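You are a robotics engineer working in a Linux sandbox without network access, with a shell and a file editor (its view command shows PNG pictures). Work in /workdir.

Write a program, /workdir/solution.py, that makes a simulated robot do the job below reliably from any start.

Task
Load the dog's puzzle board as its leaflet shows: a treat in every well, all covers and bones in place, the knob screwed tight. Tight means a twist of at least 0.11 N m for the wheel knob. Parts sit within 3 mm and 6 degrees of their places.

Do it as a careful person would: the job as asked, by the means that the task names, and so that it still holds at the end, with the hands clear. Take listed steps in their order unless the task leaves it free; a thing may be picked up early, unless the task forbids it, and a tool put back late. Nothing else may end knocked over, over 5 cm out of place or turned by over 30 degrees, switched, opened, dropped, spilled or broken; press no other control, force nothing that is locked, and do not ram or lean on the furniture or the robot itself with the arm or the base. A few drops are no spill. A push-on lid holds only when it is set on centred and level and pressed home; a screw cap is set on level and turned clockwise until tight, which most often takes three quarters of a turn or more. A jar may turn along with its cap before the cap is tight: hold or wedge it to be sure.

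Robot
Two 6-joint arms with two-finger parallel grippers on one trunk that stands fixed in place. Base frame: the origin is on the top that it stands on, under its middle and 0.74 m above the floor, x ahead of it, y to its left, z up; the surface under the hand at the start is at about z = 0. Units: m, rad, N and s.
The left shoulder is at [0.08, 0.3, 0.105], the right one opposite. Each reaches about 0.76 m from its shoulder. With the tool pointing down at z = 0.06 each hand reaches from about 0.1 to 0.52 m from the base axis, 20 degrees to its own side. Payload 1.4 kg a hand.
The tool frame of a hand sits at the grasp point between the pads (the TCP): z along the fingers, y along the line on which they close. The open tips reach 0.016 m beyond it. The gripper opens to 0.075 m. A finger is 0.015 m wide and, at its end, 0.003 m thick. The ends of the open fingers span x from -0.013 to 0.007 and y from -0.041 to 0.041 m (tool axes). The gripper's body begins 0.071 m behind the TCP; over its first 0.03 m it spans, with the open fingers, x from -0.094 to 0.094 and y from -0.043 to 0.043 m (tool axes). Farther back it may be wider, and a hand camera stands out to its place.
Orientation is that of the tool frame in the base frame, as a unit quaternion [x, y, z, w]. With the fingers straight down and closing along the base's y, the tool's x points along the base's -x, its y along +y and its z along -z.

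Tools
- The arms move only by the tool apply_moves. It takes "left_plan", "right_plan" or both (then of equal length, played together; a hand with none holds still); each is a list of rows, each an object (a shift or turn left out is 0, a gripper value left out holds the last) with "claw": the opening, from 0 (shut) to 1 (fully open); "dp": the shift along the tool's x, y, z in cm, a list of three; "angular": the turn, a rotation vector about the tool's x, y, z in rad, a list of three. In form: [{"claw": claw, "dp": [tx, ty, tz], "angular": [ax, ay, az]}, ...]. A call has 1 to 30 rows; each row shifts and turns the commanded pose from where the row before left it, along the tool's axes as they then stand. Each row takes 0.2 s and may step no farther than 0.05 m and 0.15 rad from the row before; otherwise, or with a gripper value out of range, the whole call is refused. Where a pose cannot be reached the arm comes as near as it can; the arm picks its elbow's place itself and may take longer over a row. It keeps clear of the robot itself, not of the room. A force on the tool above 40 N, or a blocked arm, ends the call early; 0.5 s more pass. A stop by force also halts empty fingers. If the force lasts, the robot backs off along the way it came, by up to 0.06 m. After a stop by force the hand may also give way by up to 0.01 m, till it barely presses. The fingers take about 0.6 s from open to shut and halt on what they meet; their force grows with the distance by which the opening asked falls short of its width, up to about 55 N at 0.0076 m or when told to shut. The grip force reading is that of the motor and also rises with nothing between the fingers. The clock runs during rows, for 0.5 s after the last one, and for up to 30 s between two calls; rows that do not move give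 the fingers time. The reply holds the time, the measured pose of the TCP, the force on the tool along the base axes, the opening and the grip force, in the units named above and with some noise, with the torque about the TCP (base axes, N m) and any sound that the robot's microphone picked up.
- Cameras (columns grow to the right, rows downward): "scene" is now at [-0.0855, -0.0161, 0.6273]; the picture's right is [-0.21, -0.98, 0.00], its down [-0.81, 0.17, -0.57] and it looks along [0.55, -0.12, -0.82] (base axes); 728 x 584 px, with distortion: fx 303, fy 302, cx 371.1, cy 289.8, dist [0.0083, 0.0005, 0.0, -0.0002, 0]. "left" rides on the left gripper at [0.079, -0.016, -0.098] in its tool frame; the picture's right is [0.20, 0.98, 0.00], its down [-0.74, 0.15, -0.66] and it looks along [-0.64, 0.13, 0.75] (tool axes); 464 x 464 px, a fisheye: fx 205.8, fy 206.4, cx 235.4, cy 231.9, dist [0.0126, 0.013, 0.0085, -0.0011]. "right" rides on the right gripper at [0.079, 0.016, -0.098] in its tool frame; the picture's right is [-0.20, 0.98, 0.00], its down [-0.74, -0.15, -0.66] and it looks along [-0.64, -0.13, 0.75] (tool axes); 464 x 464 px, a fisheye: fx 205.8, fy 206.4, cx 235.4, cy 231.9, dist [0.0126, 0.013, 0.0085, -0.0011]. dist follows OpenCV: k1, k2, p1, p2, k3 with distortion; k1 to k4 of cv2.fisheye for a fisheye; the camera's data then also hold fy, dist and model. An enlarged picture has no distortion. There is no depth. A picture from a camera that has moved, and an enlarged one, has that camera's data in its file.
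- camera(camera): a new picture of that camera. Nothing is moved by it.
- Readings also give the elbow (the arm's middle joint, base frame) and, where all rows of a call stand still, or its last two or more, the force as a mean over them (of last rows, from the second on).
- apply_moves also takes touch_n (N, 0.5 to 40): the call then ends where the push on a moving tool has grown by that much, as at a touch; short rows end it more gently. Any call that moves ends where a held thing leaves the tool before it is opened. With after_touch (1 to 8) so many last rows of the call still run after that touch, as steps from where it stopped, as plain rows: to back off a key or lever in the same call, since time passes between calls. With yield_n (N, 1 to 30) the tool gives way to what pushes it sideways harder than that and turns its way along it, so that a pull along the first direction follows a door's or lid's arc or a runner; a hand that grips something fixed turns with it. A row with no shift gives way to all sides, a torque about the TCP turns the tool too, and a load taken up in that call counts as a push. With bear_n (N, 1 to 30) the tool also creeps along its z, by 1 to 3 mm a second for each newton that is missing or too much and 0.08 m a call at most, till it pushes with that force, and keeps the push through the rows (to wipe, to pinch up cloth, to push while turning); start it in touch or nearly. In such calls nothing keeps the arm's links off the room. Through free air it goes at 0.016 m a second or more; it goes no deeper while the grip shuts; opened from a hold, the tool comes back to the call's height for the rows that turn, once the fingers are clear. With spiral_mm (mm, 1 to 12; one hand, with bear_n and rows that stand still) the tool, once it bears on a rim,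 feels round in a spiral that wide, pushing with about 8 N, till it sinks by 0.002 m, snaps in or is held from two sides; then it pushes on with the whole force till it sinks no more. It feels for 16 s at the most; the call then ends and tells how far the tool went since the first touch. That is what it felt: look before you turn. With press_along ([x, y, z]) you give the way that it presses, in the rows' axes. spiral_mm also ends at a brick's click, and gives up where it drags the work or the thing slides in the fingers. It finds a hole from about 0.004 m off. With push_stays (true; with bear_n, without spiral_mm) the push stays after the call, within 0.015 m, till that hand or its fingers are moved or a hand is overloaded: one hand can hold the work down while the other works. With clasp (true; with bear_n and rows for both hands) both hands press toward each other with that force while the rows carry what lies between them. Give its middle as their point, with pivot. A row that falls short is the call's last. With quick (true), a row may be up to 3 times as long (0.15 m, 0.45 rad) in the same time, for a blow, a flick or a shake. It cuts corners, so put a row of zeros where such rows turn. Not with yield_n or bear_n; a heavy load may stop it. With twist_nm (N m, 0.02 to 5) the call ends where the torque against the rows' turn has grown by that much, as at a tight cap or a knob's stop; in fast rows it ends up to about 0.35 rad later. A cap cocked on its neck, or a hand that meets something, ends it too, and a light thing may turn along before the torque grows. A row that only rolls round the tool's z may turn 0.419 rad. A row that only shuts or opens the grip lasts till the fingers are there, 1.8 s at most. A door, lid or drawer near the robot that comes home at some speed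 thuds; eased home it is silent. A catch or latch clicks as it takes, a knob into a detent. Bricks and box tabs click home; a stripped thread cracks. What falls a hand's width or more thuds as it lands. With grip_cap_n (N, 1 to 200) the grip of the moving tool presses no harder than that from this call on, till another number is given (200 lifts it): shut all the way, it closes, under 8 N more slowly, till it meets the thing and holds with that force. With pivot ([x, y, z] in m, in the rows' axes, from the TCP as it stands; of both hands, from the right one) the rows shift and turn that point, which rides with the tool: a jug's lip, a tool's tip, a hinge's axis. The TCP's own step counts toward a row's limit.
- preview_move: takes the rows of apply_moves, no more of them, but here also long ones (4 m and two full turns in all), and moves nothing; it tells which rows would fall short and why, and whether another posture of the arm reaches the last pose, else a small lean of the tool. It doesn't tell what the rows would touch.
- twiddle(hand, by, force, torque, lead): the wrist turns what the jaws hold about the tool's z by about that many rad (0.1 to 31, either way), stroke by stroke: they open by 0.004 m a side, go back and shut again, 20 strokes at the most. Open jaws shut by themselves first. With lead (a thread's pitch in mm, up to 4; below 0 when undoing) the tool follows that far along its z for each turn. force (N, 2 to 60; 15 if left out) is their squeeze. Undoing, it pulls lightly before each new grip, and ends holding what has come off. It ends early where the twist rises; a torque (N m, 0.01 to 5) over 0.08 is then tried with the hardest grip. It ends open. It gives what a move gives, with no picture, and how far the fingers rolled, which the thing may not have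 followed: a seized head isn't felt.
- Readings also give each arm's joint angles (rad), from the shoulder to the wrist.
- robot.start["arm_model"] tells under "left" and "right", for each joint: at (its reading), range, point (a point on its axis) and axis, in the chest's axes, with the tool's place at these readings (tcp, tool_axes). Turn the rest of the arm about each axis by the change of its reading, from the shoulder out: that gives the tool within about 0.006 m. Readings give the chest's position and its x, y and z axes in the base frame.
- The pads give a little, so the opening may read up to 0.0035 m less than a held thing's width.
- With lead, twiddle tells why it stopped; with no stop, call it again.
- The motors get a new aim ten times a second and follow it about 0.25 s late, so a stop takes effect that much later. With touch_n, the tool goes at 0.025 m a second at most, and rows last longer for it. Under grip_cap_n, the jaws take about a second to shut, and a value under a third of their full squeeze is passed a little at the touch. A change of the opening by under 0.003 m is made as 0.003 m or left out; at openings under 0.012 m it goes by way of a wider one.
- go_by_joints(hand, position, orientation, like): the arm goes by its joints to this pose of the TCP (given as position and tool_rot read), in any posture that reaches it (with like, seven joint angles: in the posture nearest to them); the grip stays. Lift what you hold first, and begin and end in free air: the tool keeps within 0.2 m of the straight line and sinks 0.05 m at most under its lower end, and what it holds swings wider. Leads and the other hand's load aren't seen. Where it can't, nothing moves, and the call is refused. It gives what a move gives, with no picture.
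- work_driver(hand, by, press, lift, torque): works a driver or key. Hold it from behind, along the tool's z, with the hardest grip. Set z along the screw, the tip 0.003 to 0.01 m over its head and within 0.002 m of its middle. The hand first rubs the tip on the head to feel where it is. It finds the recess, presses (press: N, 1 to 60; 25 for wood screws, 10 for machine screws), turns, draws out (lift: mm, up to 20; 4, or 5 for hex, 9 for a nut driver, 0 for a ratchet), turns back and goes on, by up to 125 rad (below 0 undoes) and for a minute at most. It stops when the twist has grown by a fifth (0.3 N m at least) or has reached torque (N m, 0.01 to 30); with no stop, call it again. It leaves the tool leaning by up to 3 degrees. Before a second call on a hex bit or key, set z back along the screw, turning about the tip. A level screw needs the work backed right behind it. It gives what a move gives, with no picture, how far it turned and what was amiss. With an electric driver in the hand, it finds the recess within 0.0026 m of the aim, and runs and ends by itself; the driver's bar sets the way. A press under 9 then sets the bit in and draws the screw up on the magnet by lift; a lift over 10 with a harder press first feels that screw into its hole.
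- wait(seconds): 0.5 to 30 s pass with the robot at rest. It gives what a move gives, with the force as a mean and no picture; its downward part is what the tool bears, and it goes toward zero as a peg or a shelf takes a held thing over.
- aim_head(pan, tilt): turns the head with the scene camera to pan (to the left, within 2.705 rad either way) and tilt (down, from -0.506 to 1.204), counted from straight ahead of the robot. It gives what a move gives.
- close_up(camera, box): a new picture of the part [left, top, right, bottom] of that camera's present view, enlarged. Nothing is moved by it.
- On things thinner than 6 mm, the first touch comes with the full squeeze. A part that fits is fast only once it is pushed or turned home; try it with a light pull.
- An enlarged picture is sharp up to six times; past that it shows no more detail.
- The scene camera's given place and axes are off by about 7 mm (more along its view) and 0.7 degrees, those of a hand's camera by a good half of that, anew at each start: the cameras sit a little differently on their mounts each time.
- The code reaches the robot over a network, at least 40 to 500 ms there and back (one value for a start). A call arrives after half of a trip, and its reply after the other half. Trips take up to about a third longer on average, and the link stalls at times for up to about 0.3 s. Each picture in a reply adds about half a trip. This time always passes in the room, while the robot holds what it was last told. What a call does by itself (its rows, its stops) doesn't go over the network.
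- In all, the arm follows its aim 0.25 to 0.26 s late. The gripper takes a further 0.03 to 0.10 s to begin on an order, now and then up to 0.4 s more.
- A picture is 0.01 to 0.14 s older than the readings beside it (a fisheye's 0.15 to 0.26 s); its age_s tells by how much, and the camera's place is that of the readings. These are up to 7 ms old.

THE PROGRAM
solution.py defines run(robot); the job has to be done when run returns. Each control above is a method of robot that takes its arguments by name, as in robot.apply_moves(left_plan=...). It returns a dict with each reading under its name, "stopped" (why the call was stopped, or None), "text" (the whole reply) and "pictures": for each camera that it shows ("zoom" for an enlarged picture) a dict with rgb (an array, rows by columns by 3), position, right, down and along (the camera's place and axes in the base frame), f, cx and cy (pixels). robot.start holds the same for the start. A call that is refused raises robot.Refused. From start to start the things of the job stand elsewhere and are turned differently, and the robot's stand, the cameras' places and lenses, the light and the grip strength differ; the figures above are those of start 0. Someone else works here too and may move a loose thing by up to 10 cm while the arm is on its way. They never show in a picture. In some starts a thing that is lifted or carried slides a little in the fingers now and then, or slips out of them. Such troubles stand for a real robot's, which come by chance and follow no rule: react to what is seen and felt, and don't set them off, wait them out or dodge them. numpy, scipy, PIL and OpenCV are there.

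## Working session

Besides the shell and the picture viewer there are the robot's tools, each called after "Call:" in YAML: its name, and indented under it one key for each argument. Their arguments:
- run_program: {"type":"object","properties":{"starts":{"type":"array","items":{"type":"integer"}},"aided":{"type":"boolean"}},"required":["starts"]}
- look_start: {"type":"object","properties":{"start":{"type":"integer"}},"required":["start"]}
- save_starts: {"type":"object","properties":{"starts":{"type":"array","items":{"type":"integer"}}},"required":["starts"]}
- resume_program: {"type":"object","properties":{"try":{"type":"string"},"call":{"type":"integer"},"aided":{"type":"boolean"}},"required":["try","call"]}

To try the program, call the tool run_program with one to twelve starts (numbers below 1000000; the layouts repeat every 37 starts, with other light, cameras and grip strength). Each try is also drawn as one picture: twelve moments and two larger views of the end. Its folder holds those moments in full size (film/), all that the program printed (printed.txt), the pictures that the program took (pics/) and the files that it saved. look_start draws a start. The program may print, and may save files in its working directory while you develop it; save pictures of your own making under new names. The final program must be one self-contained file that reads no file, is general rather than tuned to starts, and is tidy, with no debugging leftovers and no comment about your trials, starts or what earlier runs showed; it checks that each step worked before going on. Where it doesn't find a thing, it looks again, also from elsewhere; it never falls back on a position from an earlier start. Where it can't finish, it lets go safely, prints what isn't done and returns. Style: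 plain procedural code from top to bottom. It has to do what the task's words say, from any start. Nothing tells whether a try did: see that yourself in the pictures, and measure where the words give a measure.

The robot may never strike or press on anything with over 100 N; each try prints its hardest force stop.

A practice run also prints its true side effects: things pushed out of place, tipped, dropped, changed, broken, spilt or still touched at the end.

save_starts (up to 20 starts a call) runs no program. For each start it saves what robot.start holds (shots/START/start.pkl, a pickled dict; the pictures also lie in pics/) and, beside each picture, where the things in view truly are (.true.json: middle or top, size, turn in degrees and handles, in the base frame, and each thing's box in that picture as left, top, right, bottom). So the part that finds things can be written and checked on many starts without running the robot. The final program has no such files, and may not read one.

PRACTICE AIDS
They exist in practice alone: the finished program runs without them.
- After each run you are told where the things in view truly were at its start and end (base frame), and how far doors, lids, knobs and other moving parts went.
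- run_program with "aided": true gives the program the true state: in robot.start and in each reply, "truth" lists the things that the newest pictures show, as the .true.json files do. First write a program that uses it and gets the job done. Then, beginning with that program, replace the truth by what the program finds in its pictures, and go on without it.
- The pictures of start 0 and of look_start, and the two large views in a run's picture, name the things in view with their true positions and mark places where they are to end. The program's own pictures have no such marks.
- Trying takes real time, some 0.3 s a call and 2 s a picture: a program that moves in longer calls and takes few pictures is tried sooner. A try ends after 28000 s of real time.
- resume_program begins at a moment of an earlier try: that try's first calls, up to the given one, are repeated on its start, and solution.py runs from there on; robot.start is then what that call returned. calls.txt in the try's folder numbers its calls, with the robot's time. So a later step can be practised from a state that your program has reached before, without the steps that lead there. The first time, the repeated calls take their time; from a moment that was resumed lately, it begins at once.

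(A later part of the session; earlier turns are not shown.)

```bash
cd /workdir && ls && wc -l src/* && cat src/a_base.py
```

```text
build.sh
dev
pics
resume.sh
runs
shots
solution.py
src
start0
tools_layout.py
   329 src/a_base.py
   562 src/b_vision.py
   292 src/c_motion.py
   380 src/d_look.py
   677 src/e_task.py
  2240 total
"""Loads the dog's puzzle board in the leaflet's order: treats, wheel, knob, cups, sliders, bones.

The head camera finds the board and the parts. Each arm learns the error of its own readings
by looking at the board. Every part is measured with the hand camera before it is gripped,
again in the fingers above its place, and once more after it has been let go.

Poses are 4 x 4 matrices, lengths are in m. The board's frame lies in the middle of its top,
x from the wheel to the sliders, y the way the sliders are pushed. A part's frame lies in the
middle of its underside.
"""
import cv2
import numpy as np
from scipy import ndimage
from scipy.optimize import least_squares
from scipy.spatial.transform import Rotation
import os, pickle, time  #DBG

MM = 0.001
DEG = np.pi / 180
HANDS = ('left', 'right')
SIDE = {'left': 1.0, 'right': -1.0}

# The board and the tray.
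BOARD_HALF = np.array([165, 85]) * MM
BOARD_TOP = 33 * MM
POST = np.array([-92, 0]) * MM
POST_TOP = 34 * MM
RECESS = 7 * MM
RAIL_TOP = 3.4 * MM
WELL_RADIUS = 15 * MM
SPOKES = np.array([90, 210, 330]) * DEG
WHEEL_WELLS = [POST + 38 * MM * np.array([np.cos(a), np.sin(a)]) for a in SPOKES]
SEATS = [np.array([8, y]) * MM for y in (42, -42)]
TRACKS = [68 * MM, 126 * MM]
SLIDER_WELLS = [np.array([x, 26 * MM]) for x in TRACKS]
WELLS = [(well, 14 * MM) for well in WHEEL_WELLS] + [(well, 21 * MM) for well in SEATS + SLIDER_WELLS]
TRACK_MOUTH = -27 * MM
TRACK_END = 26.5 * MM
KNOB_ON = 30.5 * MM
KNOB_HOME = 23 * MM
THREAD_PITCH = 1.25 * MM
TIGHT = 0.2
RIB_RADIUS = 47 * MM
RIB_WIDTH = 6 * MM
TRAY_HALF = np.array([100, 95]) * MM
TRAY_FLOOR = 4 * MM
TRAY_RIM = 10 * MM

# The parts. radius and height bound a part, and rough is how far its outline may stray. width is what
# the fingers hold, tip how far above its underside their ends then lie, and force their squeeze.
# period is the turn that leaves it the same (0: round).
PARTS = {
    'treat': dict(count=7, radius=11 * MM, height=12 * MM, rough=0.5 * MM, width=21.5 * MM, tip=4.5 * MM, force=6, period=0),
    'wheel': dict(count=1, radius=62 * MM, height=22 * MM, rough=0.3 * MM, width=26 * MM, tip=9 * MM, force=25, period=2 * np.pi),
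    'knob': dict(count=1, radius=16 * MM, height=21 * MM, rough=0.5 * MM, width=31 * MM, tip=4 * MM, force=20, period=0),
    'cup': dict(count=2, radius=22 * MM, height=41 * MM, rough=0.2 * MM, width=40 * MM, tip=18 * MM, force=12, period=0),
    'slider': dict(count=2, radius=30 * MM, height=27 * MM, rough=0.25 * MM, width=16 * MM, tip=14 * MM, force=20, period=np.pi),
    'bone': dict(count=2, radius=28 * MM, height=22 * MM, rough=0.25 * MM, width=50 * MM, tip=11.5 * MM, force=20, period=np.pi),
}
SORTS = tuple(PARTS)

# How a part may lie when it has fallen over: turned about its z and then tipped about y by these degrees.
# It is pinched across y at this point of its own frame, where it has this width, in mm.
FALLS = {
    'treat on its side': (0, 90, (0, 0, 7), 21.5),
    'knob on its side': (0, 90, (0, 0, 8), 31),
    'knob on its head': (0, 180, (0, 0, 7), 31),
    'cup on its side': (0, 98, (0, 0, 19), 41),
    'cup on its head': (0, 180, (0, 0, 8), 43),
    'slider on its side': (0, 121, (0, 0, 3), 45.5),
    'slider on its end': (90, 127, (0, 0, 3), 40),
    'bone on its side': (0, 90, (0, 0, 11), 50),
    'bone on its end': (90, 90, (0, 14, 11), 39),
}

# The share of a part's outline that has to fit a picture, and the share that leaves no doubt.
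GOOD_FIT = 0.5
CLOSE_FIT = 0.7

# The arms.
FOOT = {hand: np.array([0.06, 0.3 * SIDE[hand], 0.105]) for hand in HANDS}
JOINT_LOW = np.array([-2.5, -1.535, 0.55, -1.535, -1.535, -2.059])
JOINT_HIGH = np.array([2.5, 2.059, 3.054, 1.535, 1.535, 2.059])
PARKED = np.array([0.0, -0.6, 1.3, 1.0, 0.0, 0.0])
RAISED = np.array([0.0, 0.0, 1.3, 1.4, 0.0, 0.0])
DRAWN_IN = np.array([0.0, 1.7, 1.44])
WRIST_TO_TCP = np.array([44, 0, 166.3]) * MM
FINGER_END = 16 * MM
FULL_OPENING = 75 * MM

# A finger's sections in mm: z, from x, to x, thickness.
FINGER = ((16, -7, 6, 3), (8, -13, 7, 4), (0, -19, 7, 5), (-10, -26, 8, 6), (-20, -33, 8, 8), (-45, -52, 8, 18))

# The balls that the robot keeps off its own body, in mm: x, y, z in the tool's frame, and radius.
HAND_BALLS = np.array([(x, side * y, z, radius) for side in (-1, 1) for x, y, z, radius in (
    (-6, 38, -8, 26), (-48, 43, -35, 22), (-79, 52, -73, 25), (-79, 0, -73, 25), (0, 60, -62, 18),
    (86, 12, -121, 25), (-42, 0, -165, 38), (-52, 53, -235, 43))])

# The part of the table that is searched and mapped.
MAP_X, MAP_Y, MAP_CELL = (0.0, 0.75), (-0.8, 0.8), 5 * MM


class Unfinished(Exception):
    """The job can't be taken any further."""


def log(*words):  #DBG
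    with open('log.txt', 'a') as f, np.printoptions(suppress=True, linewidth=250):  #DBG
        print(*[np.round(w, 2) if isinstance(w, (np.ndarray, float)) else w for w in words], file=f)  #DBG
def keep(S, tag, pic, **more):  #DBG
    raw = dict(pic['raw']); raw['rgb'] = cv2.imencode('.jpg', raw['rgb'], [cv2.IMWRITE_JPEG_QUALITY, 97, cv2.IMWRITE_JPEG_SAMPLING_FACTOR, cv2.IMWRITE_JPEG_SAMPLING_FACTOR_444])[1]  #DBG
    with open('kept.pkl', 'ab') as f: pickle.dump(dict(tag=tag, raw=raw, gains=pic['gains'], pose=pic['pose'], board_pose=pic.get('board_pose'), near_fingers=pic.get('near_fingers'), hand=pic.get('hand'), opening=pic.get('opening'), tool=pic.get('tool'), n=pic['n'], time=S['now']['time_s'], **more), f)  #DBG
    log('        [', tag, pic['n'], ']') if tag in ('held', 'check', 'near', 'spot') and more.get('fit', 1) < 0.65 else None  #DBG
def versus(S, kind, T):  #DBG
    things = [t for t in S['now'].get('truth', []) if t['name'].endswith(kind.split()[0])]  #DBG
    if not things: return np.r_[T[:3, 3] / MM, yaw_of(T) / DEG].round(1)  #DBG
    t = min(things, key=lambda t: distance(T[:2, 3], t['centre']))  #DBG
    z = BOARD_TOP if kind == 'board' else t['foot_top_z'][0]  #DBG
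    return 'vs ' + str(np.r_[(T[:3, 3] - [*t['centre'][:2], z]) / MM, wrap(yaw_of(T) - t['yaw'] * DEG, PARTS.get(kind, {'period': 2 * np.pi})['period']) / DEG].round(1).tolist())  #DBG
def resumed(S):  #DBG
    import zlib, base64; old = pickle.loads(zlib.decompress(base64.b64decode(RESUME))); old.pop('places', None); S.update(old)  #DBG
    for part in S['parts']:  #DBG
        if part['place']: part['place'] = next(p for p in S['places'] if p['name'] == part['place']['name'])  #DBG
        if part['place'] and part['kind'] == 'knob': S['tight'] = True  #DBG
RESUME = None  #DBG
def checkpoint(S, name):  #DBG
    n = S['calls'] + S['pics'] + 1; log(name, 'time', S['now']['time_s'], 'call', n)  #DBG
    state = {k: v for k, v in S.items() if k not in ('robot', 'now', 'lenses')}  #DBG
    state['now'] = {k: v for k, v in S['now'].items() if k != 'pictures'}  #DBG
    state['lenses'] = {k: {**v, 'rgb': np.broadcast_to(np.uint8(0), v['rgb'].shape)} for k, v in S['lenses'].items()}  #DBG
    import zlib; os.makedirs('states', exist_ok=True); open(f'states/{n}', 'wb').write(zlib.compress(pickle.dumps(state)))  #DBG
#DBG
#DBG
# ---------------------------------------------------------------- geometry

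def rx(a):
    c, s = np.cos(a), np.sin(a)
    return np.array([[1, 0, 0], [0, c, -s], [0, s, c]])


def ry(a):
    c, s = np.cos(a), np.sin(a)
    return np.array([[c, 0, s], [0, 1, 0], [-s, 0, c]])


def rz(a):
    c, s = np.cos(a), np.sin(a)
    return np.array([[c, -s, 0], [s, c, 0], [0, 0, 1]])


def pose(rotation, position):
    T = np.eye(4)
    T[:3, :3] = rotation
    T[:3, 3] = position
    return T


def shift(x, y, z):
    return pose(np.eye(3), [x, y, z])


def raised(T, height):
    return shift(0, 0, height) @ T


def upright(xy, z, yaw=0.0):
    return pose(rz(yaw), [xy[0], xy[1], z])


def turned(T, angle):
    return T @ upright((0, 0), 0, angle)


def inv(T):
    return pose(T[:3, :3].T, -T[:3, :3].T @ T[:3, 3])


def apply(T, points):
    return points @ T[:3, :3].T + T[:3, 3]


def spread_out(poses, points):
    """The same points at each of many poses."""
    return points @ np.swapaxes(poses[:, :3, :3], 1, 2) + poses[:, None, :3, 3]


def local(T, xy):
    """Level places in the frame of an upright pose."""
    return (xy - T[:2, 3]) @ T[:2, :2]


def twist(v):
    """The pose of a shift v[:3] and a rotation vector v[3:]."""
    return pose(cv2.Rodrigues(np.array(v[3:], float))[0], v[:3])


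def untwist(T):
    return np.r_[T[:3, 3], Rotation.from_matrix(T[:3, :3]).as_rotvec()]


def yaw_of(T):
    return np.arctan2(T[1, 0] - T[0, 1], T[0, 0] + T[1, 1])


def lean_of(T):
    return np.arccos(np.clip(T[2, 2], -1, 1))


def wrap(angle, period=2 * np.pi):
    return (angle + period / 2) % period - period / 2 if period else 0.0


def apart(A, B):
    """The level distance between two poses."""
    return float(np.hypot(*(A[:2, 3] - B[:2, 3])))


def distance(xy, centre):
    return np.hypot(xy[..., 0] - centre[0], xy[..., 1] - centre[1])


def ramp(value, zero, one):
    return np.clip((value - zero) / (one - zero), 0, 1)


def ring(radius, z=0.0, centre=(0.0, 0.0), count=48):
    a = np.arange(count) * 2 * np.pi / count
    return np.c_[centre[0] + radius * np.cos(a), centre[1] + radius * np.sin(a), np.full(count, z)]


def box(x, y, z):
    return np.array([[a, b, c] for a in x for b in y for c in z], float)


# ---------------------------------------------------------------- arm model

def links(hand, q, flaws=np.zeros(7)):
    """The joints as (point, axis) and the tool's pose. flaws: small tilts and link length errors."""
    R = rx(flaws[0]) @ ry(flaws[1]) @ rz(q[0])
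    p = FOOT[hand] + R @ [0.02, 0, 0]
    joints = [(FOOT[hand], R[:, 2]), (p, R[:, 1])]
    R = R @ rx(flaws[2]) @ ry(q[1])
    p = p + R @ [0, 0, 0.264 + flaws[3]]
    joints.append((p, R[:, 1]))
    R = R @ rx(flaws[4]) @ ry(q[2])
    p = p + R @ [-0.06, 0, 0.245 + flaws[5]]
    joints.append((p, R[:, 1]))
    R = R @ ry(q[3])
    p = p + R @ [0, 0, 0.074]
    joints.append((p, R[:, 0]))
    R = R @ rx(q[4]) @ ry(flaws[6]) @ rz(q[5])
    joints.append((p, R[:, 2]))
    return joints, pose(R, p + R @ WRIST_TO_TCP)


def forward(hand, q):
    return links(hand, q)[1]


def backward(hand, T):
    """The joint angles of one or many tool poses, elbow up; out of reach gives a straight elbow."""
    R = T[..., :3, :3]
    x, y, z = np.moveaxis(T[..., :3, 3] - R @ WRIST_TO_TCP - FOOT[hand], -1, 0)
    swing = np.arctan2(y, x)
    c, s = np.cos(swing), np.sin(swing)
    beside = c[..., None] * R[..., 1, :] - s[..., None] * R[..., 0, :]
    pitch = np.arctan2(c * R[..., 0, 2] + s * R[..., 1, 2], R[..., 2, 2]) % (2 * np.pi)
    r = np.hypot(x, y) - 0.02 - 0.074 * np.sin(pitch)
    z = z - 0.074 * np.cos(pitch)
    upper, fore = 0.264, np.hypot(0.06, 0.245)
    bend = np.arccos(np.clip((r * r + z * z - upper ** 2 - fore ** 2) / (2 * upper * fore), -1, 1))
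    shoulder = np.arctan2(r, z) - np.arctan2(fore * np.sin(bend), upper + fore * np.cos(bend))
    elbow = bend + np.arctan2(0.06, 0.245)
    return np.stack([swing, shoulder, elbow, pitch - shoulder - elbow,
                     -np.arcsin(np.clip(beside[..., 2], -1, 1)), np.arctan2(beside[..., 0], beside[..., 1])], -1)


def joint_room(q):
    """How far the tightest joint is from its end."""
    return np.minimum(q - JOINT_LOW, JOINT_HIGH - q).min(-1)


# An arm's errors: 6 joint offsets, 4 joint compliances, 7 flaws, 6 for the camera's mount.
ERRORS_MEAN = np.r_[np.zeros(6), np.array([0.02, 0.09, 0.7, 0.7]) * DEG, 0, -0.012, np.zeros(11)]
ERRORS_SPREAD = np.r_[np.array([1.5, 1.0, 1.0, 3, 3, 3]) * DEG, np.array([0.03, 0.06, 0.25, 0.2]) * DEG,
                      0.005, 0.007, 0.004, 0.001, 0.003, 0.0015, 0.003, [0.005] * 3, [0.5 * DEG] * 3]


def loads(hand, q):
    """The torque of the arm's weight on the four joints that bend under it."""
    joints, tool = links(hand, q)
    p = [point for point, _ in joints]
    masses = np.array([1.2, 1.0, 0.85, 0.7])
    centres = np.array([(p[1] + p[2]) / 2, (p[2] + p[3]) / 2, 0.25 * p[3] + 0.75 * p[4],
                        apply(tool, np.array([-0.03, 0, -0.09]))])
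    torques = []
    for k, (point, axis) in enumerate(joints[1:5]):
        arm = masses[k:] @ (centres[k:] - point)
        torques.append(9.8 * (arm[0] * axis[1] - arm[1] * axis[0]))
    return np.array(torques)


def true_tool(hand, errors, q, load=None):
    """Where the tool truly is when the joints read q."""
    bent = q + errors[:6]
    bent[1:5] += errors[6:10] * (loads(hand, q) if load is None else load)
    return links(hand, bent, errors[10:17])[1]


def mount(hand, errors):
    """The hand camera's pose in the tool's frame."""
    s = SIDE[hand]
    along, right = np.array([-0.6427, 0.1336 * s, 0.7544]), np.array([0.2029 * s, 0.9792, 0])
    axes = Rotation.from_matrix(np.c_[right, np.cross(along, right), along]).as_matrix()
    return pose(axes, [0.0785, -0.016 * s, -0.098]) @ twist(errors[17:])


def joints_for(S, hand, T, rounds=3):
    """The joint readings at which the tool truly has the pose T."""
    errors = S['errors'][hand]
    wanted = backward(hand, T)
    q = wanted - errors[:6]
    for _ in range(rounds):
        if q[2] < JOINT_LOW[2] - 0.15:
            break
        q = q + wanted - backward(hand, true_tool(hand, errors, q))
    return q
```

```bash
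cd /workdir && cat src/b_vision.py
```

```text
# ---------------------------------------------------------------- pictures

def develop(raw, gains, camera_pose, fingers=()):
    """A picture with its colour cast taken out, its hue and saturation, its camera's pose, and where fingers show."""
    pic = {key: raw[key] for key in ('f', 'fy', 'cx', 'cy', 'dist', 'model') if key in raw}
    if 'dist' in raw:
        pic['cx'], pic['cy'] = raw['cx'] - 0.5, raw['cy'] - 0.45
    rgb = raw['rgb'].astype(np.float32) * np.float32(gains)
    soft = cv2.GaussianBlur(rgb, (0, 0), 1.0) + 1
    red, green, blue = np.moveaxis(soft, 2, 0)
    value = soft.max(2)
    pic.update(rgb=cv2.GaussianBlur(rgb, (0, 0), 0.6), soft=soft, value=value, pose=camera_pose,
               hue=(green - blue) / np.maximum(red - blue, 2), sat=1 - soft.min(2) / value,
               warm=(red > green) & (red > blue))
    pic['finger'] = (((pic['sat'] < 0.33) & (value < 85)) | (value < 22)) & (shadow(pic, fingers) > 0)
    pic['near_fingers'] = fingers  #DBG
    pic['raw'] = raw  #DBG
    pic['gains'] = gains  #DBG
    return pic


def given_pose(raw):
    axes = Rotation.from_matrix(np.c_[raw['right'], raw['down'], raw['along']]).as_matrix()
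    return pose(axes, raw['position'])


def project(pic, points):
    """The pixels of points that are given in the camera's frame."""
    x, y, z = points[..., 0], points[..., 1], points[..., 2]
    if pic.get('model') == 'fisheye':
        r = np.hypot(x, y) + 1e-12
        angle = np.arctan2(r, z)
        scale = angle * np.polyval([*pic['dist'][::-1], 1], angle * angle) / r
    else:
        scale = 1 / np.maximum(z, 1e-3)
        if 'dist' in pic:
            r2 = np.minimum((x * x + y * y) * scale * scale, 9)
            scale = scale * (1 + r2 * (pic['dist'][0] + r2 * pic['dist'][1]))
    return np.stack([pic['f'] * x * scale + pic['cx'], pic.get('fy', pic['f']) * y * scale + pic['cy']], -1)


def pixels(pic, points):
    """The pixels of points that are given in the base frame."""
    return project(pic, apply(inv(pic['pose']), points))


def on_level(pic, point, z):
    """Where the line of sight through a point meets the level plane at height z."""
    eye = pic['pose'][:3, 3]
    return eye + (point - eye) * (z - eye[2]) / (point[2] - eye[2])


def in_view(pic, uv, margin=3):
    rows, columns = pic['value'].shape
    u, v = uv[..., 0], uv[..., 1]
    seen = (u > margin) & (u < columns - 1 - margin) & (v > margin) & (v < rows - 1 - margin)
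    if pic.get('model') == 'fisheye':
        seen &= np.hypot(u - columns / 2, v - rows / 2) < columns / 2 - 5 - margin
    return seen


def sample(image, uv):
    flat = uv.reshape(uv.shape[0], -1, 2).astype(np.float32)
    values = cv2.remap(np.asarray(image, np.float32), flat[..., 0], flat[..., 1], cv2.INTER_LINEAR,
                       borderMode=cv2.BORDER_REPLICATE)
    return values.reshape(uv.shape[:-1] + image.shape[2:])


def sort_of(kind):
    """What a part is, however it lies."""
    return kind.split()[0]


def colour(pic, kind):
    """How much each pixel has the colour of a kind of thing, from 0 to 1."""
    kind = sort_of(kind)
    if kind not in pic:
        red, green, blue = np.moveaxis(pic['soft'], 2, 0)
        hue, sat, warm, value = pic['hue'], pic['sat'], pic['warm'], pic['value']
        if kind == 'wheel':
            match = ramp(green / np.maximum(red, blue), 1.02, 1.25) * ramp(blue / red, 0.6, 0.85) * ramp(value, 15, 25)
        elif kind == 'slider':
            match = ramp(blue / red, 1.15, 1.6) * ramp(blue / green, 1.05, 1.25)
        elif kind == 'knob':
            match = warm * ramp(hue, 0.2, 0.12) * ramp(sat, 0.35, 0.48)
        elif kind == 'cup':
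            match = warm * ramp(hue, 0.2, 0.27) * ramp(sat, 0.66, 0.76) * ramp(value, 40, 65)
        elif kind == 'treat':
            match = warm * ramp(hue, 0.1, 0.17) * ramp(hue, 0.38, 0.31) * ramp(sat, 0.35, 0.48) * ramp(sat, 0.9, 0.82)
        elif kind == 'bone':
            match = ramp(sat, 0.36, 0.2) * ramp(value, 70, 100)
        elif kind == 'table':
            match = warm * ramp(hue, 0.2, 0.26) * ramp(sat, 0.3, 0.4) * ramp(sat, 0.85, 0.78) * ramp(value, 35, 50)
        elif kind == 'board':
            match = warm * ramp(hue, 0.45, 0.52) * ramp(sat, 0.2, 0.3) * ramp(value, 60, 90)
        else:
            match = warm * ramp(hue, 0.2, 0.27) * ramp(hue, 0.85, 0.75) * ramp(sat, 0.2, 0.3)
        pic[kind] = match.astype(np.float32)
    return pic[kind]


def outline_colour(pic, kind):
    """An image that falls at a part's outline, also where its side mirrors what lies next to it."""
    if sort_of(kind) == 'knob':
        return colour(pic, kind) - colour(pic, 'wheel')
    if sort_of(kind) == 'slider':
        shaded = ramp(pic['soft'][..., 2] / pic['soft'][..., 0], 0.7, 0.95) * ramp(pic['value'], 110, 80)
        return np.maximum(colour(pic, kind), shaded)
    return colour(pic, kind)


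def cast_gains(raw):
    """The gains that give the wooden top, which fills most of the picture, its known colour."""
    rgb = cv2.GaussianBlur(raw['rgb'].astype(np.float32), (0, 0), 2).reshape(-1, 3) + 1
    ratios = rgb[:, 1:] / rgb[:, :1]
    wood = (rgb[:, 0] > 70) & (ratios[:, 0] > 0.5) & (ratios[:, 0] < 0.8) & (ratios[:, 1] > 0.28) & (ratios[:, 1] < 0.63)
    wood &= ratios[:, 0] - ratios[:, 1] < 0.53 * (1 - ratios[:, 1])
    if wood.sum() < 2000:
        return np.ones(3)
    return np.r_[1, np.array([0.655, 0.435]) / np.median(ratios[wood], 0)]


# ---------------------------------------------------------------- edge fitting

def slope_of(pic, T, points, normals):
    """The pixels of the points and how they move along their normals with each twist of T."""
    uv = project(pic, apply(T, points))
    steps = np.concatenate([np.broadcast_to(np.eye(3)[:, None], (3, len(points), 3)),
                            np.cross(np.eye(3)[:, None], points[None])])
    moved = project(pic, apply(T, points + 1e-5 * steps))
    return uv, ((moved - uv) * normals).sum(2).T / 1e-5


def across(uv, normals, reach):
    """Sampling places on short lines across an edge, half a pixel apart, and their offsets."""
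    offsets = np.arange(-reach - 3, reach + 3.01, 0.5)
    along = np.c_[normals[:, 1], -normals[:, 0]]
    return offsets, (uv[:, None, None] + offsets[None, :, None, None] * normals[:, None, None]
                     + np.array([-1.2, 0, 1.2])[None, None, :, None] * along[:, None, None])


def strongest(offsets, contrast, weight, reach, least):
    """On each line the offset of the best contrast peak, and whether there is one."""
    middle = offsets[5:-5]
    peak = (contrast >= np.roll(contrast, 1, 1)) & (contrast >= np.roll(contrast, -1, 1))
    score = contrast * weight * peak * np.exp(-0.35 * (middle / reach) ** 2)
    k = score[:, 1:-1].argmax(1) + 1
    i = np.arange(len(k))
    a, b, c = contrast[i, k - 1], contrast[i, k], contrast[i, k + 1]
    fine = np.clip(0.5 * (a - c) / np.minimum(a - 2 * b + c, -1e-6), -1, 1)
    return middle[k] + 0.5 * fine, score[i, k] > least


def align(pics, edges, T, prior, spread, pivot, reaches):
    """Moves the pose T (thing in camera) until the thing's edges lie on those of the pictures.

    The thing is believed to be at prior, within spread along and about the axes of pivot.
    Gives the pose, the number of edge points that fit, and the number that should show."""
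    fitting = wanted = 0
    for reach in reaches:
        found = [(pic, *edges(pic, T, reach)) for pic in pics]
        wanted = sum(item[4] for item in found)
        found = [item for item in found if len(item[1])]
        fitting = 0
        for _ in range(3 if found else 0):
            rows, gaps = [], []
            for pic, points, seen, normals, _ in found:
                uv, J = slope_of(pic, T @ pivot, apply(inv(pivot), points), normals)
                rows.append(J)
                gaps.append(((seen - uv) * normals).sum(1))
            J, gap = np.vstack(rows), np.concatenate(gaps)
            weight = 1 / (1 + (gap / max(0.25 * reach, 0.5)) ** 2) / max(0.7, 0.3 * reach) ** 2
            drift = untwist(inv(prior @ pivot) @ T @ pivot)
            step = np.linalg.solve(J.T @ (J * weight[:, None]) + np.diag(spread ** -2.0),
                                   J.T @ (weight * gap) - drift / spread ** 2)
            T = T @ pivot @ twist(step) @ inv(pivot)
            fitting = int((abs(gap) < max(0.5 * reach, 0.8)).sum())
    return twist(untwist(T)), fitting, wanted


# ---------------------------------------------------------------- the board in a picture

def relief(xy, margin=0.0):
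    """The board's height over its top at places in its frame; what is high counts as wider by margin."""
    y = xy[..., 1]
    aside = np.minimum(abs(xy[..., 0] - TRACKS[0]), abs(xy[..., 0] - TRACKS[1]))
    height = np.where((abs(xy) < BOARD_HALF + np.expand_dims(margin, -1)).all(-1), 0.0, -BOARD_TOP)
    height[(aside < 21.1 * MM - margin) & (abs(y + 2 * MM) < 52 * MM - margin)] = -RECESS
    for seat in SEATS:
        height[distance(xy, seat) < 22.8 * MM - margin] = -RECESS
    for well, depth in WELLS:
        height[distance(xy, well) < WELL_RADIUS - margin] = -depth
    height[(abs(aside - 21 * MM) < 5.2 * MM + margin) & (abs(y - 28 * MM) < 28 * MM + margin)] = RAIL_TOP
    height[distance(xy, POST) < 4 * MM + margin] = POST_TOP
    return height


def behind_board(eye, points):
    """Which points the board hides from the eye; both are given in its frame."""
    hidden = np.zeros(len(points), bool)
    for level in (-RECESS, 0.0, RAIL_TOP):
        share = (level - points[:, 2]) / (eye[2] - points[:, 2])
        crossing = points[:, :2] + share[:, None] * (eye[:2] - points[:, :2])
        hidden |= (points[:, 2] < level - 0.2 * MM) & (relief(crossing, 0.7 * MM) >= level)
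    return hidden


def board_model():
    """Points on the board's edges and the level directions to their brighter sides."""
    points, normals = [], []

    def circle(centre, z, radius, count):
        points.extend(ring(radius * MM, z, centre, count))
        normals.extend(ring(1, count=count))

    def line(a, b, z, normal, count):
        t = np.linspace(0.07, 0.93, count)[:, None]
        points.extend(np.c_[np.array(a) * (1 - t) + np.array(b) * t, np.full(count, z)] * MM)
        normals.extend([(*normal, 0)] * count)

    for s in (-1, 1):
        line((-180, 85 * s), (180, 85 * s), 0, (0, -s), 70)
        line((165 * s, -92), (165 * s, 92), 0, (-s, 0), 36)
    for well in WHEEL_WELLS:
        circle(well, 0, 15, 32)
    for seat in SEATS:
        circle(seat, 0, 22.8, 48)
        circle(seat, -RECESS, 15, 32)
    for well in SLIDER_WELLS:
        x = well[0] / MM
        circle(well, -RECESS, 15, 32)
        line((x - 21, -54.1), (x + 21, -54.1), 0, (0, -1), 14)
        line((x - 13, 50), (x + 13, 50), 0, (0, 1), 8)
        for s in (-1, 1):
            line((x + 21.1 * s, -54), (x + 21.1 * s, -4), 0, (s, 0), 16)
            line((x + 15.8 * s, 0), (x + 15.8 * s, 56), 3.4, (-s, 0), 12)
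            line((x + 26.2 * s, 0), (x + 26.2 * s, 56), 3.4, (s, 0), 12)
            line((x + 17 * s, -0.2), (x + 25 * s, -0.2), 3.4, (0, -1), 3)
            line((x + 17 * s, 56.1), (x + 25 * s, 56.1), 3.4, (0, 1), 3)
    return np.array(points), np.array(normals, float)


BOARD_POINTS, BOARD_NORMALS = board_model()


def board_outline(pic, T):
    """The board's edge points that its own shape does not hide, with their pixels and normals.

    An outer edge is left out where the side below it shows as a thin strip, whose foot could be taken for it."""
    eye = inv(T)[:3, 3]
    slant = ((eye - BOARD_POINTS) * BOARD_NORMALS).sum(1) / eye[2]
    hidden = behind_board(eye, BOARD_POINTS) | (BOARD_POINTS[:, 2] > 0) & (slant > 0)
    hidden |= (abs(BOARD_POINTS[:, :2]) > BOARD_HALF - MM).any(1) & (slant < 0) & (slant > -0.35)
    uv = project(pic, apply(T, BOARD_POINTS))
    shown = ~hidden & (apply(T, BOARD_POINTS)[:, 2] > 0.02) & in_view(pic, uv)
    points, outward, uv = BOARD_POINTS[shown], BOARD_NORMALS[shown], uv[shown]
    along = project(pic, apply(T, points + 1e-4 * np.cross(outward, [0, 0, 1]))) - uv
    normals = np.c_[along[:, 1], -along[:, 0]] / (np.hypot(*along.T)[:, None] + 1e-12)
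    normals *= np.sign(((project(pic, apply(T, points + 1e-4 * outward)) - uv) * normals).sum(1))[:, None]
    return points, uv, normals


def board_edges(pic, T, reach):
    """Looks for the board's edges within reach pixels of where the pose T puts them."""
    points, uv, normals = board_outline(pic, T)
    if len(points):
        bare = sample(colour(pic, 'wood') * pic.get('uncovered', 1), uv[:, None])[:, 0] > 0.5
        points, uv, normals = points[bare], uv[bare], normals[bare]
    if not len(points):
        return points, uv, normals, 0
    offsets, places = across(uv, normals, reach)
    light = sample(pic['rgb'], places).mean(2) @ np.float32([0.3, 0.7, 0])
    wood = sample(colour(pic, 'wood'), places[:, :, 1])
    rise = light[:, 7:-3] - light[:, 3:-7]
    weight = wood[:, 10:] * wood[:, :-10] / (light[:, 7:-3] + light[:, 3:-7] + 10)
    offset, good = strongest(offsets, rise, weight, reach, 0.028)
    seen = uv + (offset + 0.2)[:, None] * normals
    return points[good], seen[good], normals[good], len(points)


def board_guesses(pic, T, turn, step):
    """The few best poses of the board among those that differ from T by a turn of the camera."""
    points, _, normals = board_outline(pic, T)
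    if len(points) < 30:
        return []
    light = cv2.GaussianBlur(np.log(pic['rgb'] @ np.float32([0.3, 0.7, 0]) + 10), (0, 0), 2.2)
    wood = cv2.erode(colour(pic, 'wood') * pic.get('uncovered', 1), np.ones((7, 7)))
    slopes = np.dstack([cv2.Sobel(light, cv2.CV_32F, 1, 0) * wood, cv2.Sobel(light, cv2.CV_32F, 0, 1) * wood])
    angles = np.arange(-turn, turn + 1e-6, step)
    turns = box(angles, angles, angles[::2])
    turned = np.einsum('kij,nj->kni', Rotation.from_rotvec(turns).as_matrix(), apply(T, points[::2]))
    scores = np.clip((sample(slopes, project(pic, turned)) * normals[::2]).sum(2), -0.3, 0.3).sum(1)
    best = []
    for k in np.argsort(-scores)[:60]:
        if all(np.linalg.norm(turns[k] - other) > 2.5 * step for other in best):
            best.append(turns[k])
    return [twist(np.r_[0, 0, 0, t]) @ T for t in best[:4]]


def from_above(pic, image, z, cell, xs=MAP_X, ys=MAP_Y):
    """An image laid on the level plane at height z, 0 where out of view, and the cells' places."""
    x, y = np.meshgrid(np.arange(*xs, cell), np.arange(*ys, cell), indexing='ij')
    uv = pixels(pic, np.dstack([x, y, np.full(x.shape, z)]))
    return sample(image, uv) * in_view(pic, uv, 1), np.dstack([x, y])


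def spot_slab(pic, evidence, half, z):
    """The pose, up to a half turn, of the rectangle at height z that stands out best in an image."""
    cell = 5 * MM
    top, places = from_above(pic, evidence, z, cell)
    grid = np.dstack(np.meshgrid(*[np.arange(-42, 43) * cell] * 2, indexing='ij'))
    best = (-np.inf, None)
    for yaw in np.arange(0, 180, 3) * DEG:
        beyond = (abs(grid @ rz(yaw)[:2, :2]) - half).max(2)
        inside, around = beyond < 0, (beyond > 0) & (beyond < 0.02)
        score = cv2.filter2D(top, -1, np.float32(inside / inside.sum() - around / around.sum()),
                             borderType=cv2.BORDER_CONSTANT)
        k = np.unravel_index(score.argmax(), score.shape)
        if score[k] > best[0]:
            best = (score[k], upright(places[k], z, yaw))
    return best[1]


def shadow(pic, solids):
    """An image that is 1 where convex solids, given as points in the base frame, show."""
    image = np.zeros(pic['value'].shape, np.float32)
    for points in solids:
        seen = apply(inv(pic['pose']), points)
        if seen[:, 2].min() > 0.02:
            cv2.fillConvexPoly(image, cv2.convexHull(np.int32(np.round(project(pic, seen)))), 1.0)
    return cv2.dilate(image, np.ones((5, 5)))


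# ---------------------------------------------------------------- parts in a picture

def turned_solid(*profile, centre=(0, 0)):
    return np.vstack([ring(r * MM, z * MM, np.array(centre) * MM) for r, z in profile])


def bevelled_plate(x, y, z):
    return np.vstack([box((-x, x), (1 - y, y - 1), (1, z - 1)), box((1 - x, x - 1), (-y, y), (1, z - 1)),
                      box((1 - x, x - 1), (1 - y, y - 1), (0, z))]) * MM


# Each part as a union of convex solids; of the wheel only its bright upper face counts.
SOLIDS = {
    'treat': [turned_solid((10.4, 0), (10.85, 1.5), (10.85, 9.7), (8.5, 12))],
    'wheel': [turned_solid((62, 5.7))],
    'knob': [turned_solid((15.9, 0), (15.9, 13), (13, 18.5), (6, 20.6))],
    'cup': [turned_solid((22.1, 0), (22.1, 7.1), (18.15, 35.1), (13.5, 41))],
    'slider': [bevelled_plate(20, 22.9, 5.6), turned_solid((7.9, 5), (7.9, 23), (6.2, 27))],
    'bone': [turned_solid((10.1, 0), (10.5, 1), (10.5, 19.9), (8.6, 22), centre=(x, y))
             for x in (-9, 9) for y in (-15.2, 15.2)] + [box((-8.7, 8.7), (-15, 15), (0, 20.5)) * MM],
}
WHEEL_HUB = turned_solid((14, 6), (14, 23))

# Outlines within a part: the wheel's hole and the dark dot on a cup.
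HOLES = {'wheel': ring(14 * MM, 5.7 * MM, (0, -38 * MM)), 'cup': ring(2.4 * MM, 40.4 * MM)}

# What an edge of a glossy part counts for where a highlight hides its colour.
GLOSS = 0.1


def add_falls():
    """Lists each way of lying fallen as a kind of its own, whose frame lies on the table under the pinch."""
    for kind, (turn, tip, pinch, width) in FALLS.items():
        R = ry(tip * DEG) @ rz(turn * DEG)
        lie = pose(R, -R @ pinch * MM)
        points = apply(lie, np.vstack(SOLIDS[sort_of(kind)]))
        lie = raised(lie, -points[:, 2].min())
        SOLIDS[kind] = [apply(lie, solid) for solid in SOLIDS[sort_of(kind)]]
        PARTS[kind] = dict(PARTS[sort_of(kind)], radius=distance(points, (0, 0)).max(), height=np.ptp(points[:, 2]), lie=lie,
                           rough=0.5 * MM, width=width * MM, tip=-points[:, 2].min() - 6 * MM, period=0 if tip == 180 else 2 * np.pi)


add_falls()


def flatten(T, points):
    seen = apply(T, points)
    return seen[:, :2] / np.maximum(seen[:, 2:], 0.01)


def within(corners, spots, margin):
    """Which spots lie inside a convex polygon whose corners run as those of cv2.convexHull do."""
    sides = np.roll(corners, -1, 0) - corners
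    sides /= np.hypot(*sides.T)[:, None] + 1e-12
    toward = spots[:, None] - corners[None]
    return (sides[:, 0] * toward[..., 1] - sides[:, 1] * toward[..., 0]).min(1) > margin


def part_outline(pic, kind, T):
    """Points on a part's silhouette at the pose T, their pixels and their outward normals."""
    def hull(solid):
        return solid[cv2.convexHull(np.float32(flatten(T, solid)), returnPoints=False)[:, 0]]

    def walk(corners):
        closed = np.vstack([corners, corners[:1]])
        lengths = np.r_[0, np.cumsum(np.hypot(*np.diff(flatten(T, closed), axis=0).T))]
        at = np.arange(0, lengths[-1], PARTS[kind]['radius'] / 22 / np.linalg.norm(T[:3, 3]))
        k = np.searchsorted(lengths, at, 'right') - 1
        sides = closed[k + 1] - closed[k]
        return closed[k] + sides * ((at - lengths[k]) / (lengths[k + 1] - lengths[k]))[:, None], sides

    if apply(T, np.vstack(SOLIDS[kind]))[:, 2].min() < 0.02:
        return np.zeros((0, 3)), np.zeros((0, 2)), np.zeros((0, 2))
    hulls = [hull(solid) for solid in SOLIDS[kind]]
    pieces = []
    for corners in hulls:
        points, sides = walk(corners)
        for other in hulls:
            if other is not corners:
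                keep = ~within(flatten(T, other), flatten(T, points), -0.002)
                points, sides = points[keep], sides[keep]
        pieces.append((points, sides))
    if kind in HOLES and inv(T)[2, 3] > PARTS[kind]['height'] + 0.3 * np.linalg.norm(T[:3, 3]):
        points, sides = walk(hull(HOLES[kind]))
        keep = ~within(flatten(T, hull(WHEEL_HUB)), flatten(T, points), -0.002) | (kind != 'wheel')
        pieces.append((points[keep], -sides[keep]))
    points, sides = (np.vstack(part) for part in zip(*pieces))
    uv = project(pic, apply(T, points))
    along = project(pic, apply(T, points + 0.01 * sides)) - uv
    normals = np.c_[along[:, 1], -along[:, 0]] / (np.hypot(*along.T)[:, None] + 1e-12)
    if 'board_pose' in pic:
        camera = inv(pic['board_pose']) @ pic['pose']
        keep = ~behind_board(camera[:3, 3], apply(camera @ T, points))
        keep |= sample(colour(pic, kind), (uv + normals)[:, None])[:, 0] > 0.7
        points, uv, normals = points[keep], uv[keep], normals[keep]
    return points, uv, normals


def part_edges(pic, kind, T, reach):
    """Looks for a part's silhouette within reach pixels of where the pose T puts it."""
    points, uv, normals = part_outline(pic, kind, T)
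    shown = in_view(pic, uv)
    if shown.any():
        shown &= sample(pic['finger'], uv[:, None] + np.array([-2, 0, 3])[:, None] * normals[:, None]).max(1) < 0.5
    points, uv, normals = points[shown], uv[shown], normals[shown]
    if not len(points):
        return points, uv, normals, 0
    offsets, places = across(uv, normals, reach)
    rgb = sample(pic['rgb'], places).mean(2)
    contrast = np.linalg.norm(rgb[:, 7:-3] - rgb[:, 3:-7], axis=2)
    own = sample(outline_colour(pic, kind), places[:, :, 1])
    finger = sample(pic['finger'], places[:, :, 1])
    if sort_of(kind) == 'bone':
        sat = sample(pic['sat'], places).mean(2)
        weight = ramp(sat[:, 10:] - sat[:, :-10], 0.02, 0.1) * ramp(sat[:, :-10], 0.5, 0.4) * ramp(sat[:, 10:], 0.3, 0.42)
    else:
        weight = np.maximum(own[:, :-10] - own[:, 10:], 0)
    if sort_of(kind) in ('cup', 'knob'):
        weight = np.maximum(weight, GLOSS)
    weight = weight * (1 - finger[:, 10:]) * (1 - finger[:, :-10])
    offset, good = strongest(offsets, contrast, weight, reach, 2.5)
    return points[good], (uv + offset[:, None] * normals)[good], normals[good], len(points)


def hole_turn(pic, T):
    """The turn that brings the hole of the wheel at T (in the camera) to where the picture shows it."""
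    middle = HOLES['wheel'].mean(0)
    turns = np.array([upright((0, 0), 0, yaw) for yaw in np.arange(0, 360, 1.5) * DEG])
    score = 0
    for size, weight in ((0.5, 0.4), (0.85, 0.6), (1.15, -0.6)):
        uv = project(pic, spread_out(T @ turns, middle + size * (HOLES['wheel'] - middle)))
        score = score + weight * (sample((1 - colour(pic, 'wheel')) * ~pic['finger'], uv) * in_view(pic, uv)).mean(1)
    return turns[score.argmax() if score.max() > max(0.35, score[0] + 0.08) else 0]


def fit_part(pic, kind, guesses, spread, pivot=np.eye(4), slack=6 * MM):
    """A part's pose in the base frame and the share of its outline that fits.

    Of the guessed poses, each shifted in the picture by up to slack, the best is refined."""
    guesses = [inv(pic['pose']) @ guess for guess in guesses]
    per_m = pic['f'] / np.linalg.norm(guesses[0][:3, 3])
    step = max(1.0, min(slack, PARTS[kind]['radius']) / 8 * per_m)
    steps = np.arange(-slack * per_m, slack * per_m + 1e-6, step)
    shifts = box(steps, steps, [0])[:, :2]
    own = cv2.GaussianBlur(colour(pic, kind), (0, 0), 0.6 * step)
    free = cv2.erode(np.float32(~pic['finger']), np.ones((5, 5)))
    best, T, prior = -np.inf, guesses[0], guesses[0]
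    for guess in guesses:
        points, uv, normals = part_outline(pic, kind, guess)
        if len(points) < 8:
            continue
        inner, outer = (uv[None, ::2] + shifts[:, None] + side * 1.5 * step * normals[::2] for side in (-1, 1))
        scores = ((sample(own, inner) - sample(own, outer)) * sample(free, outer) * in_view(pic, outer)).mean(1)
        if scores.max() > best:
            du, dv = shifts[scores.argmax()] / pic['f']
            best, prior = scores.max(), guess
            T = pose(guess[:3, :3], apply(twist([0, 0, 0, -dv, du, 0]), guess[:3, 3]))

    def edges(pic, T, reach):
        return part_edges(pic, kind, T, reach)

    reaches = [max(2.0, k * step) for k in (3, 2, 1.3)] + [1.6 + 1.5 * PARTS[kind]['rough'] * per_m] * 2
    T, fitting, wanted = align([pic], edges, T, prior, spread, pivot, reaches)
    if kind == 'wheel':
        turn = hole_turn(pic, T)
        T, fitting, wanted = align([pic], edges, T @ turn, prior @ turn, spread, inv(turn) @ pivot, reaches[2:])
    whole = len(part_outline(pic, kind, T)[0])
    return pic['pose'] @ T, fitting / max(wanted, 0.4 * whole, 20)


def fit_standing(pic, kind, xy, z):
    """The pose of a part that stands level near xy on a surface at height z, and how well it fits.

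    Only a bevel tells the top of a bone or knob from its underside, so a fallen one is tried both ways round."""
    shape = PARTS[kind]
    spread = np.array([0.03, 0.03, 1.5 * MM, 0.3 * DEG, 0.3 * DEG, 15 * DEG if shape['period'] else 1e-3])
    guesses = [upright(xy, z, yaw) for yaw in np.arange(0, shape['period'] or 0.1, 12 * DEG)]
    T, _ = fit_part(pic, kind, guesses, spread, slack=max(8 * MM, 0.5 * shape['height']))
    turns = [0, np.pi] if kind in ('bone on its side', 'bone on its end', 'knob on its side') else [0]
    ways = [upright(on_level(pic, T[:3, 3], z), z, yaw_of(T) + turn) for turn in turns]
    return max((fit_part(pic, kind, [way], spread, slack=2 * MM) for way in ways), key=lambda found: found[1])


def fit_askew(pic, kind, guesses, T, fit):
    """Tries guessed poses, leaning every way, against a pose T and its fit. Gives the clearly better pair."""
    shape = PARTS[kind]
    leans = [np.eye(4)] + [twist([0, 0, 9 * DEG * shape['radius'], *axis]) for axis in ring(9 * DEG, count=6)]
    spread = np.array([0.02, 0.02, 5 * MM, 8 * DEG, 8 * DEG, 15 * DEG if shape['period'] else 1e-3])
    best = (T, fit)
    for lean in leans if fit < 0.85 else []:
        other = fit_part(pic, kind, [guess @ lean for guess in guesses], spread, slack=8 * MM)
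        if other[1] > max(best[1], fit + 0.15, CLOSE_FIT):
            best = other
    return best


def hollow(pic, T):
    """Whether the dark threaded hole shows in the upper face of a knob that stands at the pose T."""
    core, face = (sample(pic['value'], pixels(pic, apply(T, ring(radius, PARTS['knob']['height'] - 1 * MM)))[None])
                  for radius in (2 * MM, 9 * MM))
    return np.percentile(core, 30) < 0.68 * np.percentile(face, 40)


def covers(pic, kind, T, neighbours):
    """Whether a kind's colour fills the outline of such a part at the pose T and ends there.

    neighbours: the solids of the parts around it, which are left out of account."""
    per_m = pic['f'] / np.linalg.norm(T[:3, 3] - pic['pose'][:3, 3])
    outside = (ndimage.distance_transform_edt(shadow(pic, [apply(T, solid) for solid in SOLIDS[kind]]) == 0)) / per_m
    free = (shadow(pic, [aside + solid for solid in neighbours for aside in ring(2 * MM, count=4)]) == 0) & ~pic['finger']
    own = (colour(pic, kind) > 0.5) & free
    spill = own & (outside > max(1.5 * MM - 2 / per_m, 0)) & (outside < 4 * MM)
    return (own & (outside == 0)).sum() > 0.45 * (free & (outside == 0)).sum() and spill.sum() < 3 * (MM * per_m) ** 2


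def spot_parts(pic, kind, z, xs=MAP_X, ys=MAP_Y):
    """Scores and places of blobs with the colour and size of a part that stands at height z."""
    part = PARTS[kind]
    cell = max(2 * MM, part['radius'] / 10)
    level = z + part['height'] * {'wheel': 0.2, 'slider': 0.25, 'bone': 0.9}.get(kind, 0.5)
    top, places = from_above(pic, colour(pic, kind), level, cell, xs, ys)
    r = np.hypot(*np.meshgrid(*[np.arange(-21, 22) * cell / part['radius']] * 2))
    core, rim = r < 0.8, (r > 1.35) & (r < 1.9)
    score = cv2.filter2D(top, -1, np.float32(core / core.sum() - 1.3 * rim / rim.sum()))
    score = cv2.GaussianBlur(score, (0, 0), 1.0)
    peaks = (score > 0.2) & (score == ndimage.maximum_filter(score, int(2.4 * part['radius'] / cell) | 1))
    return list(zip(score[peaks], places[peaks]))
```

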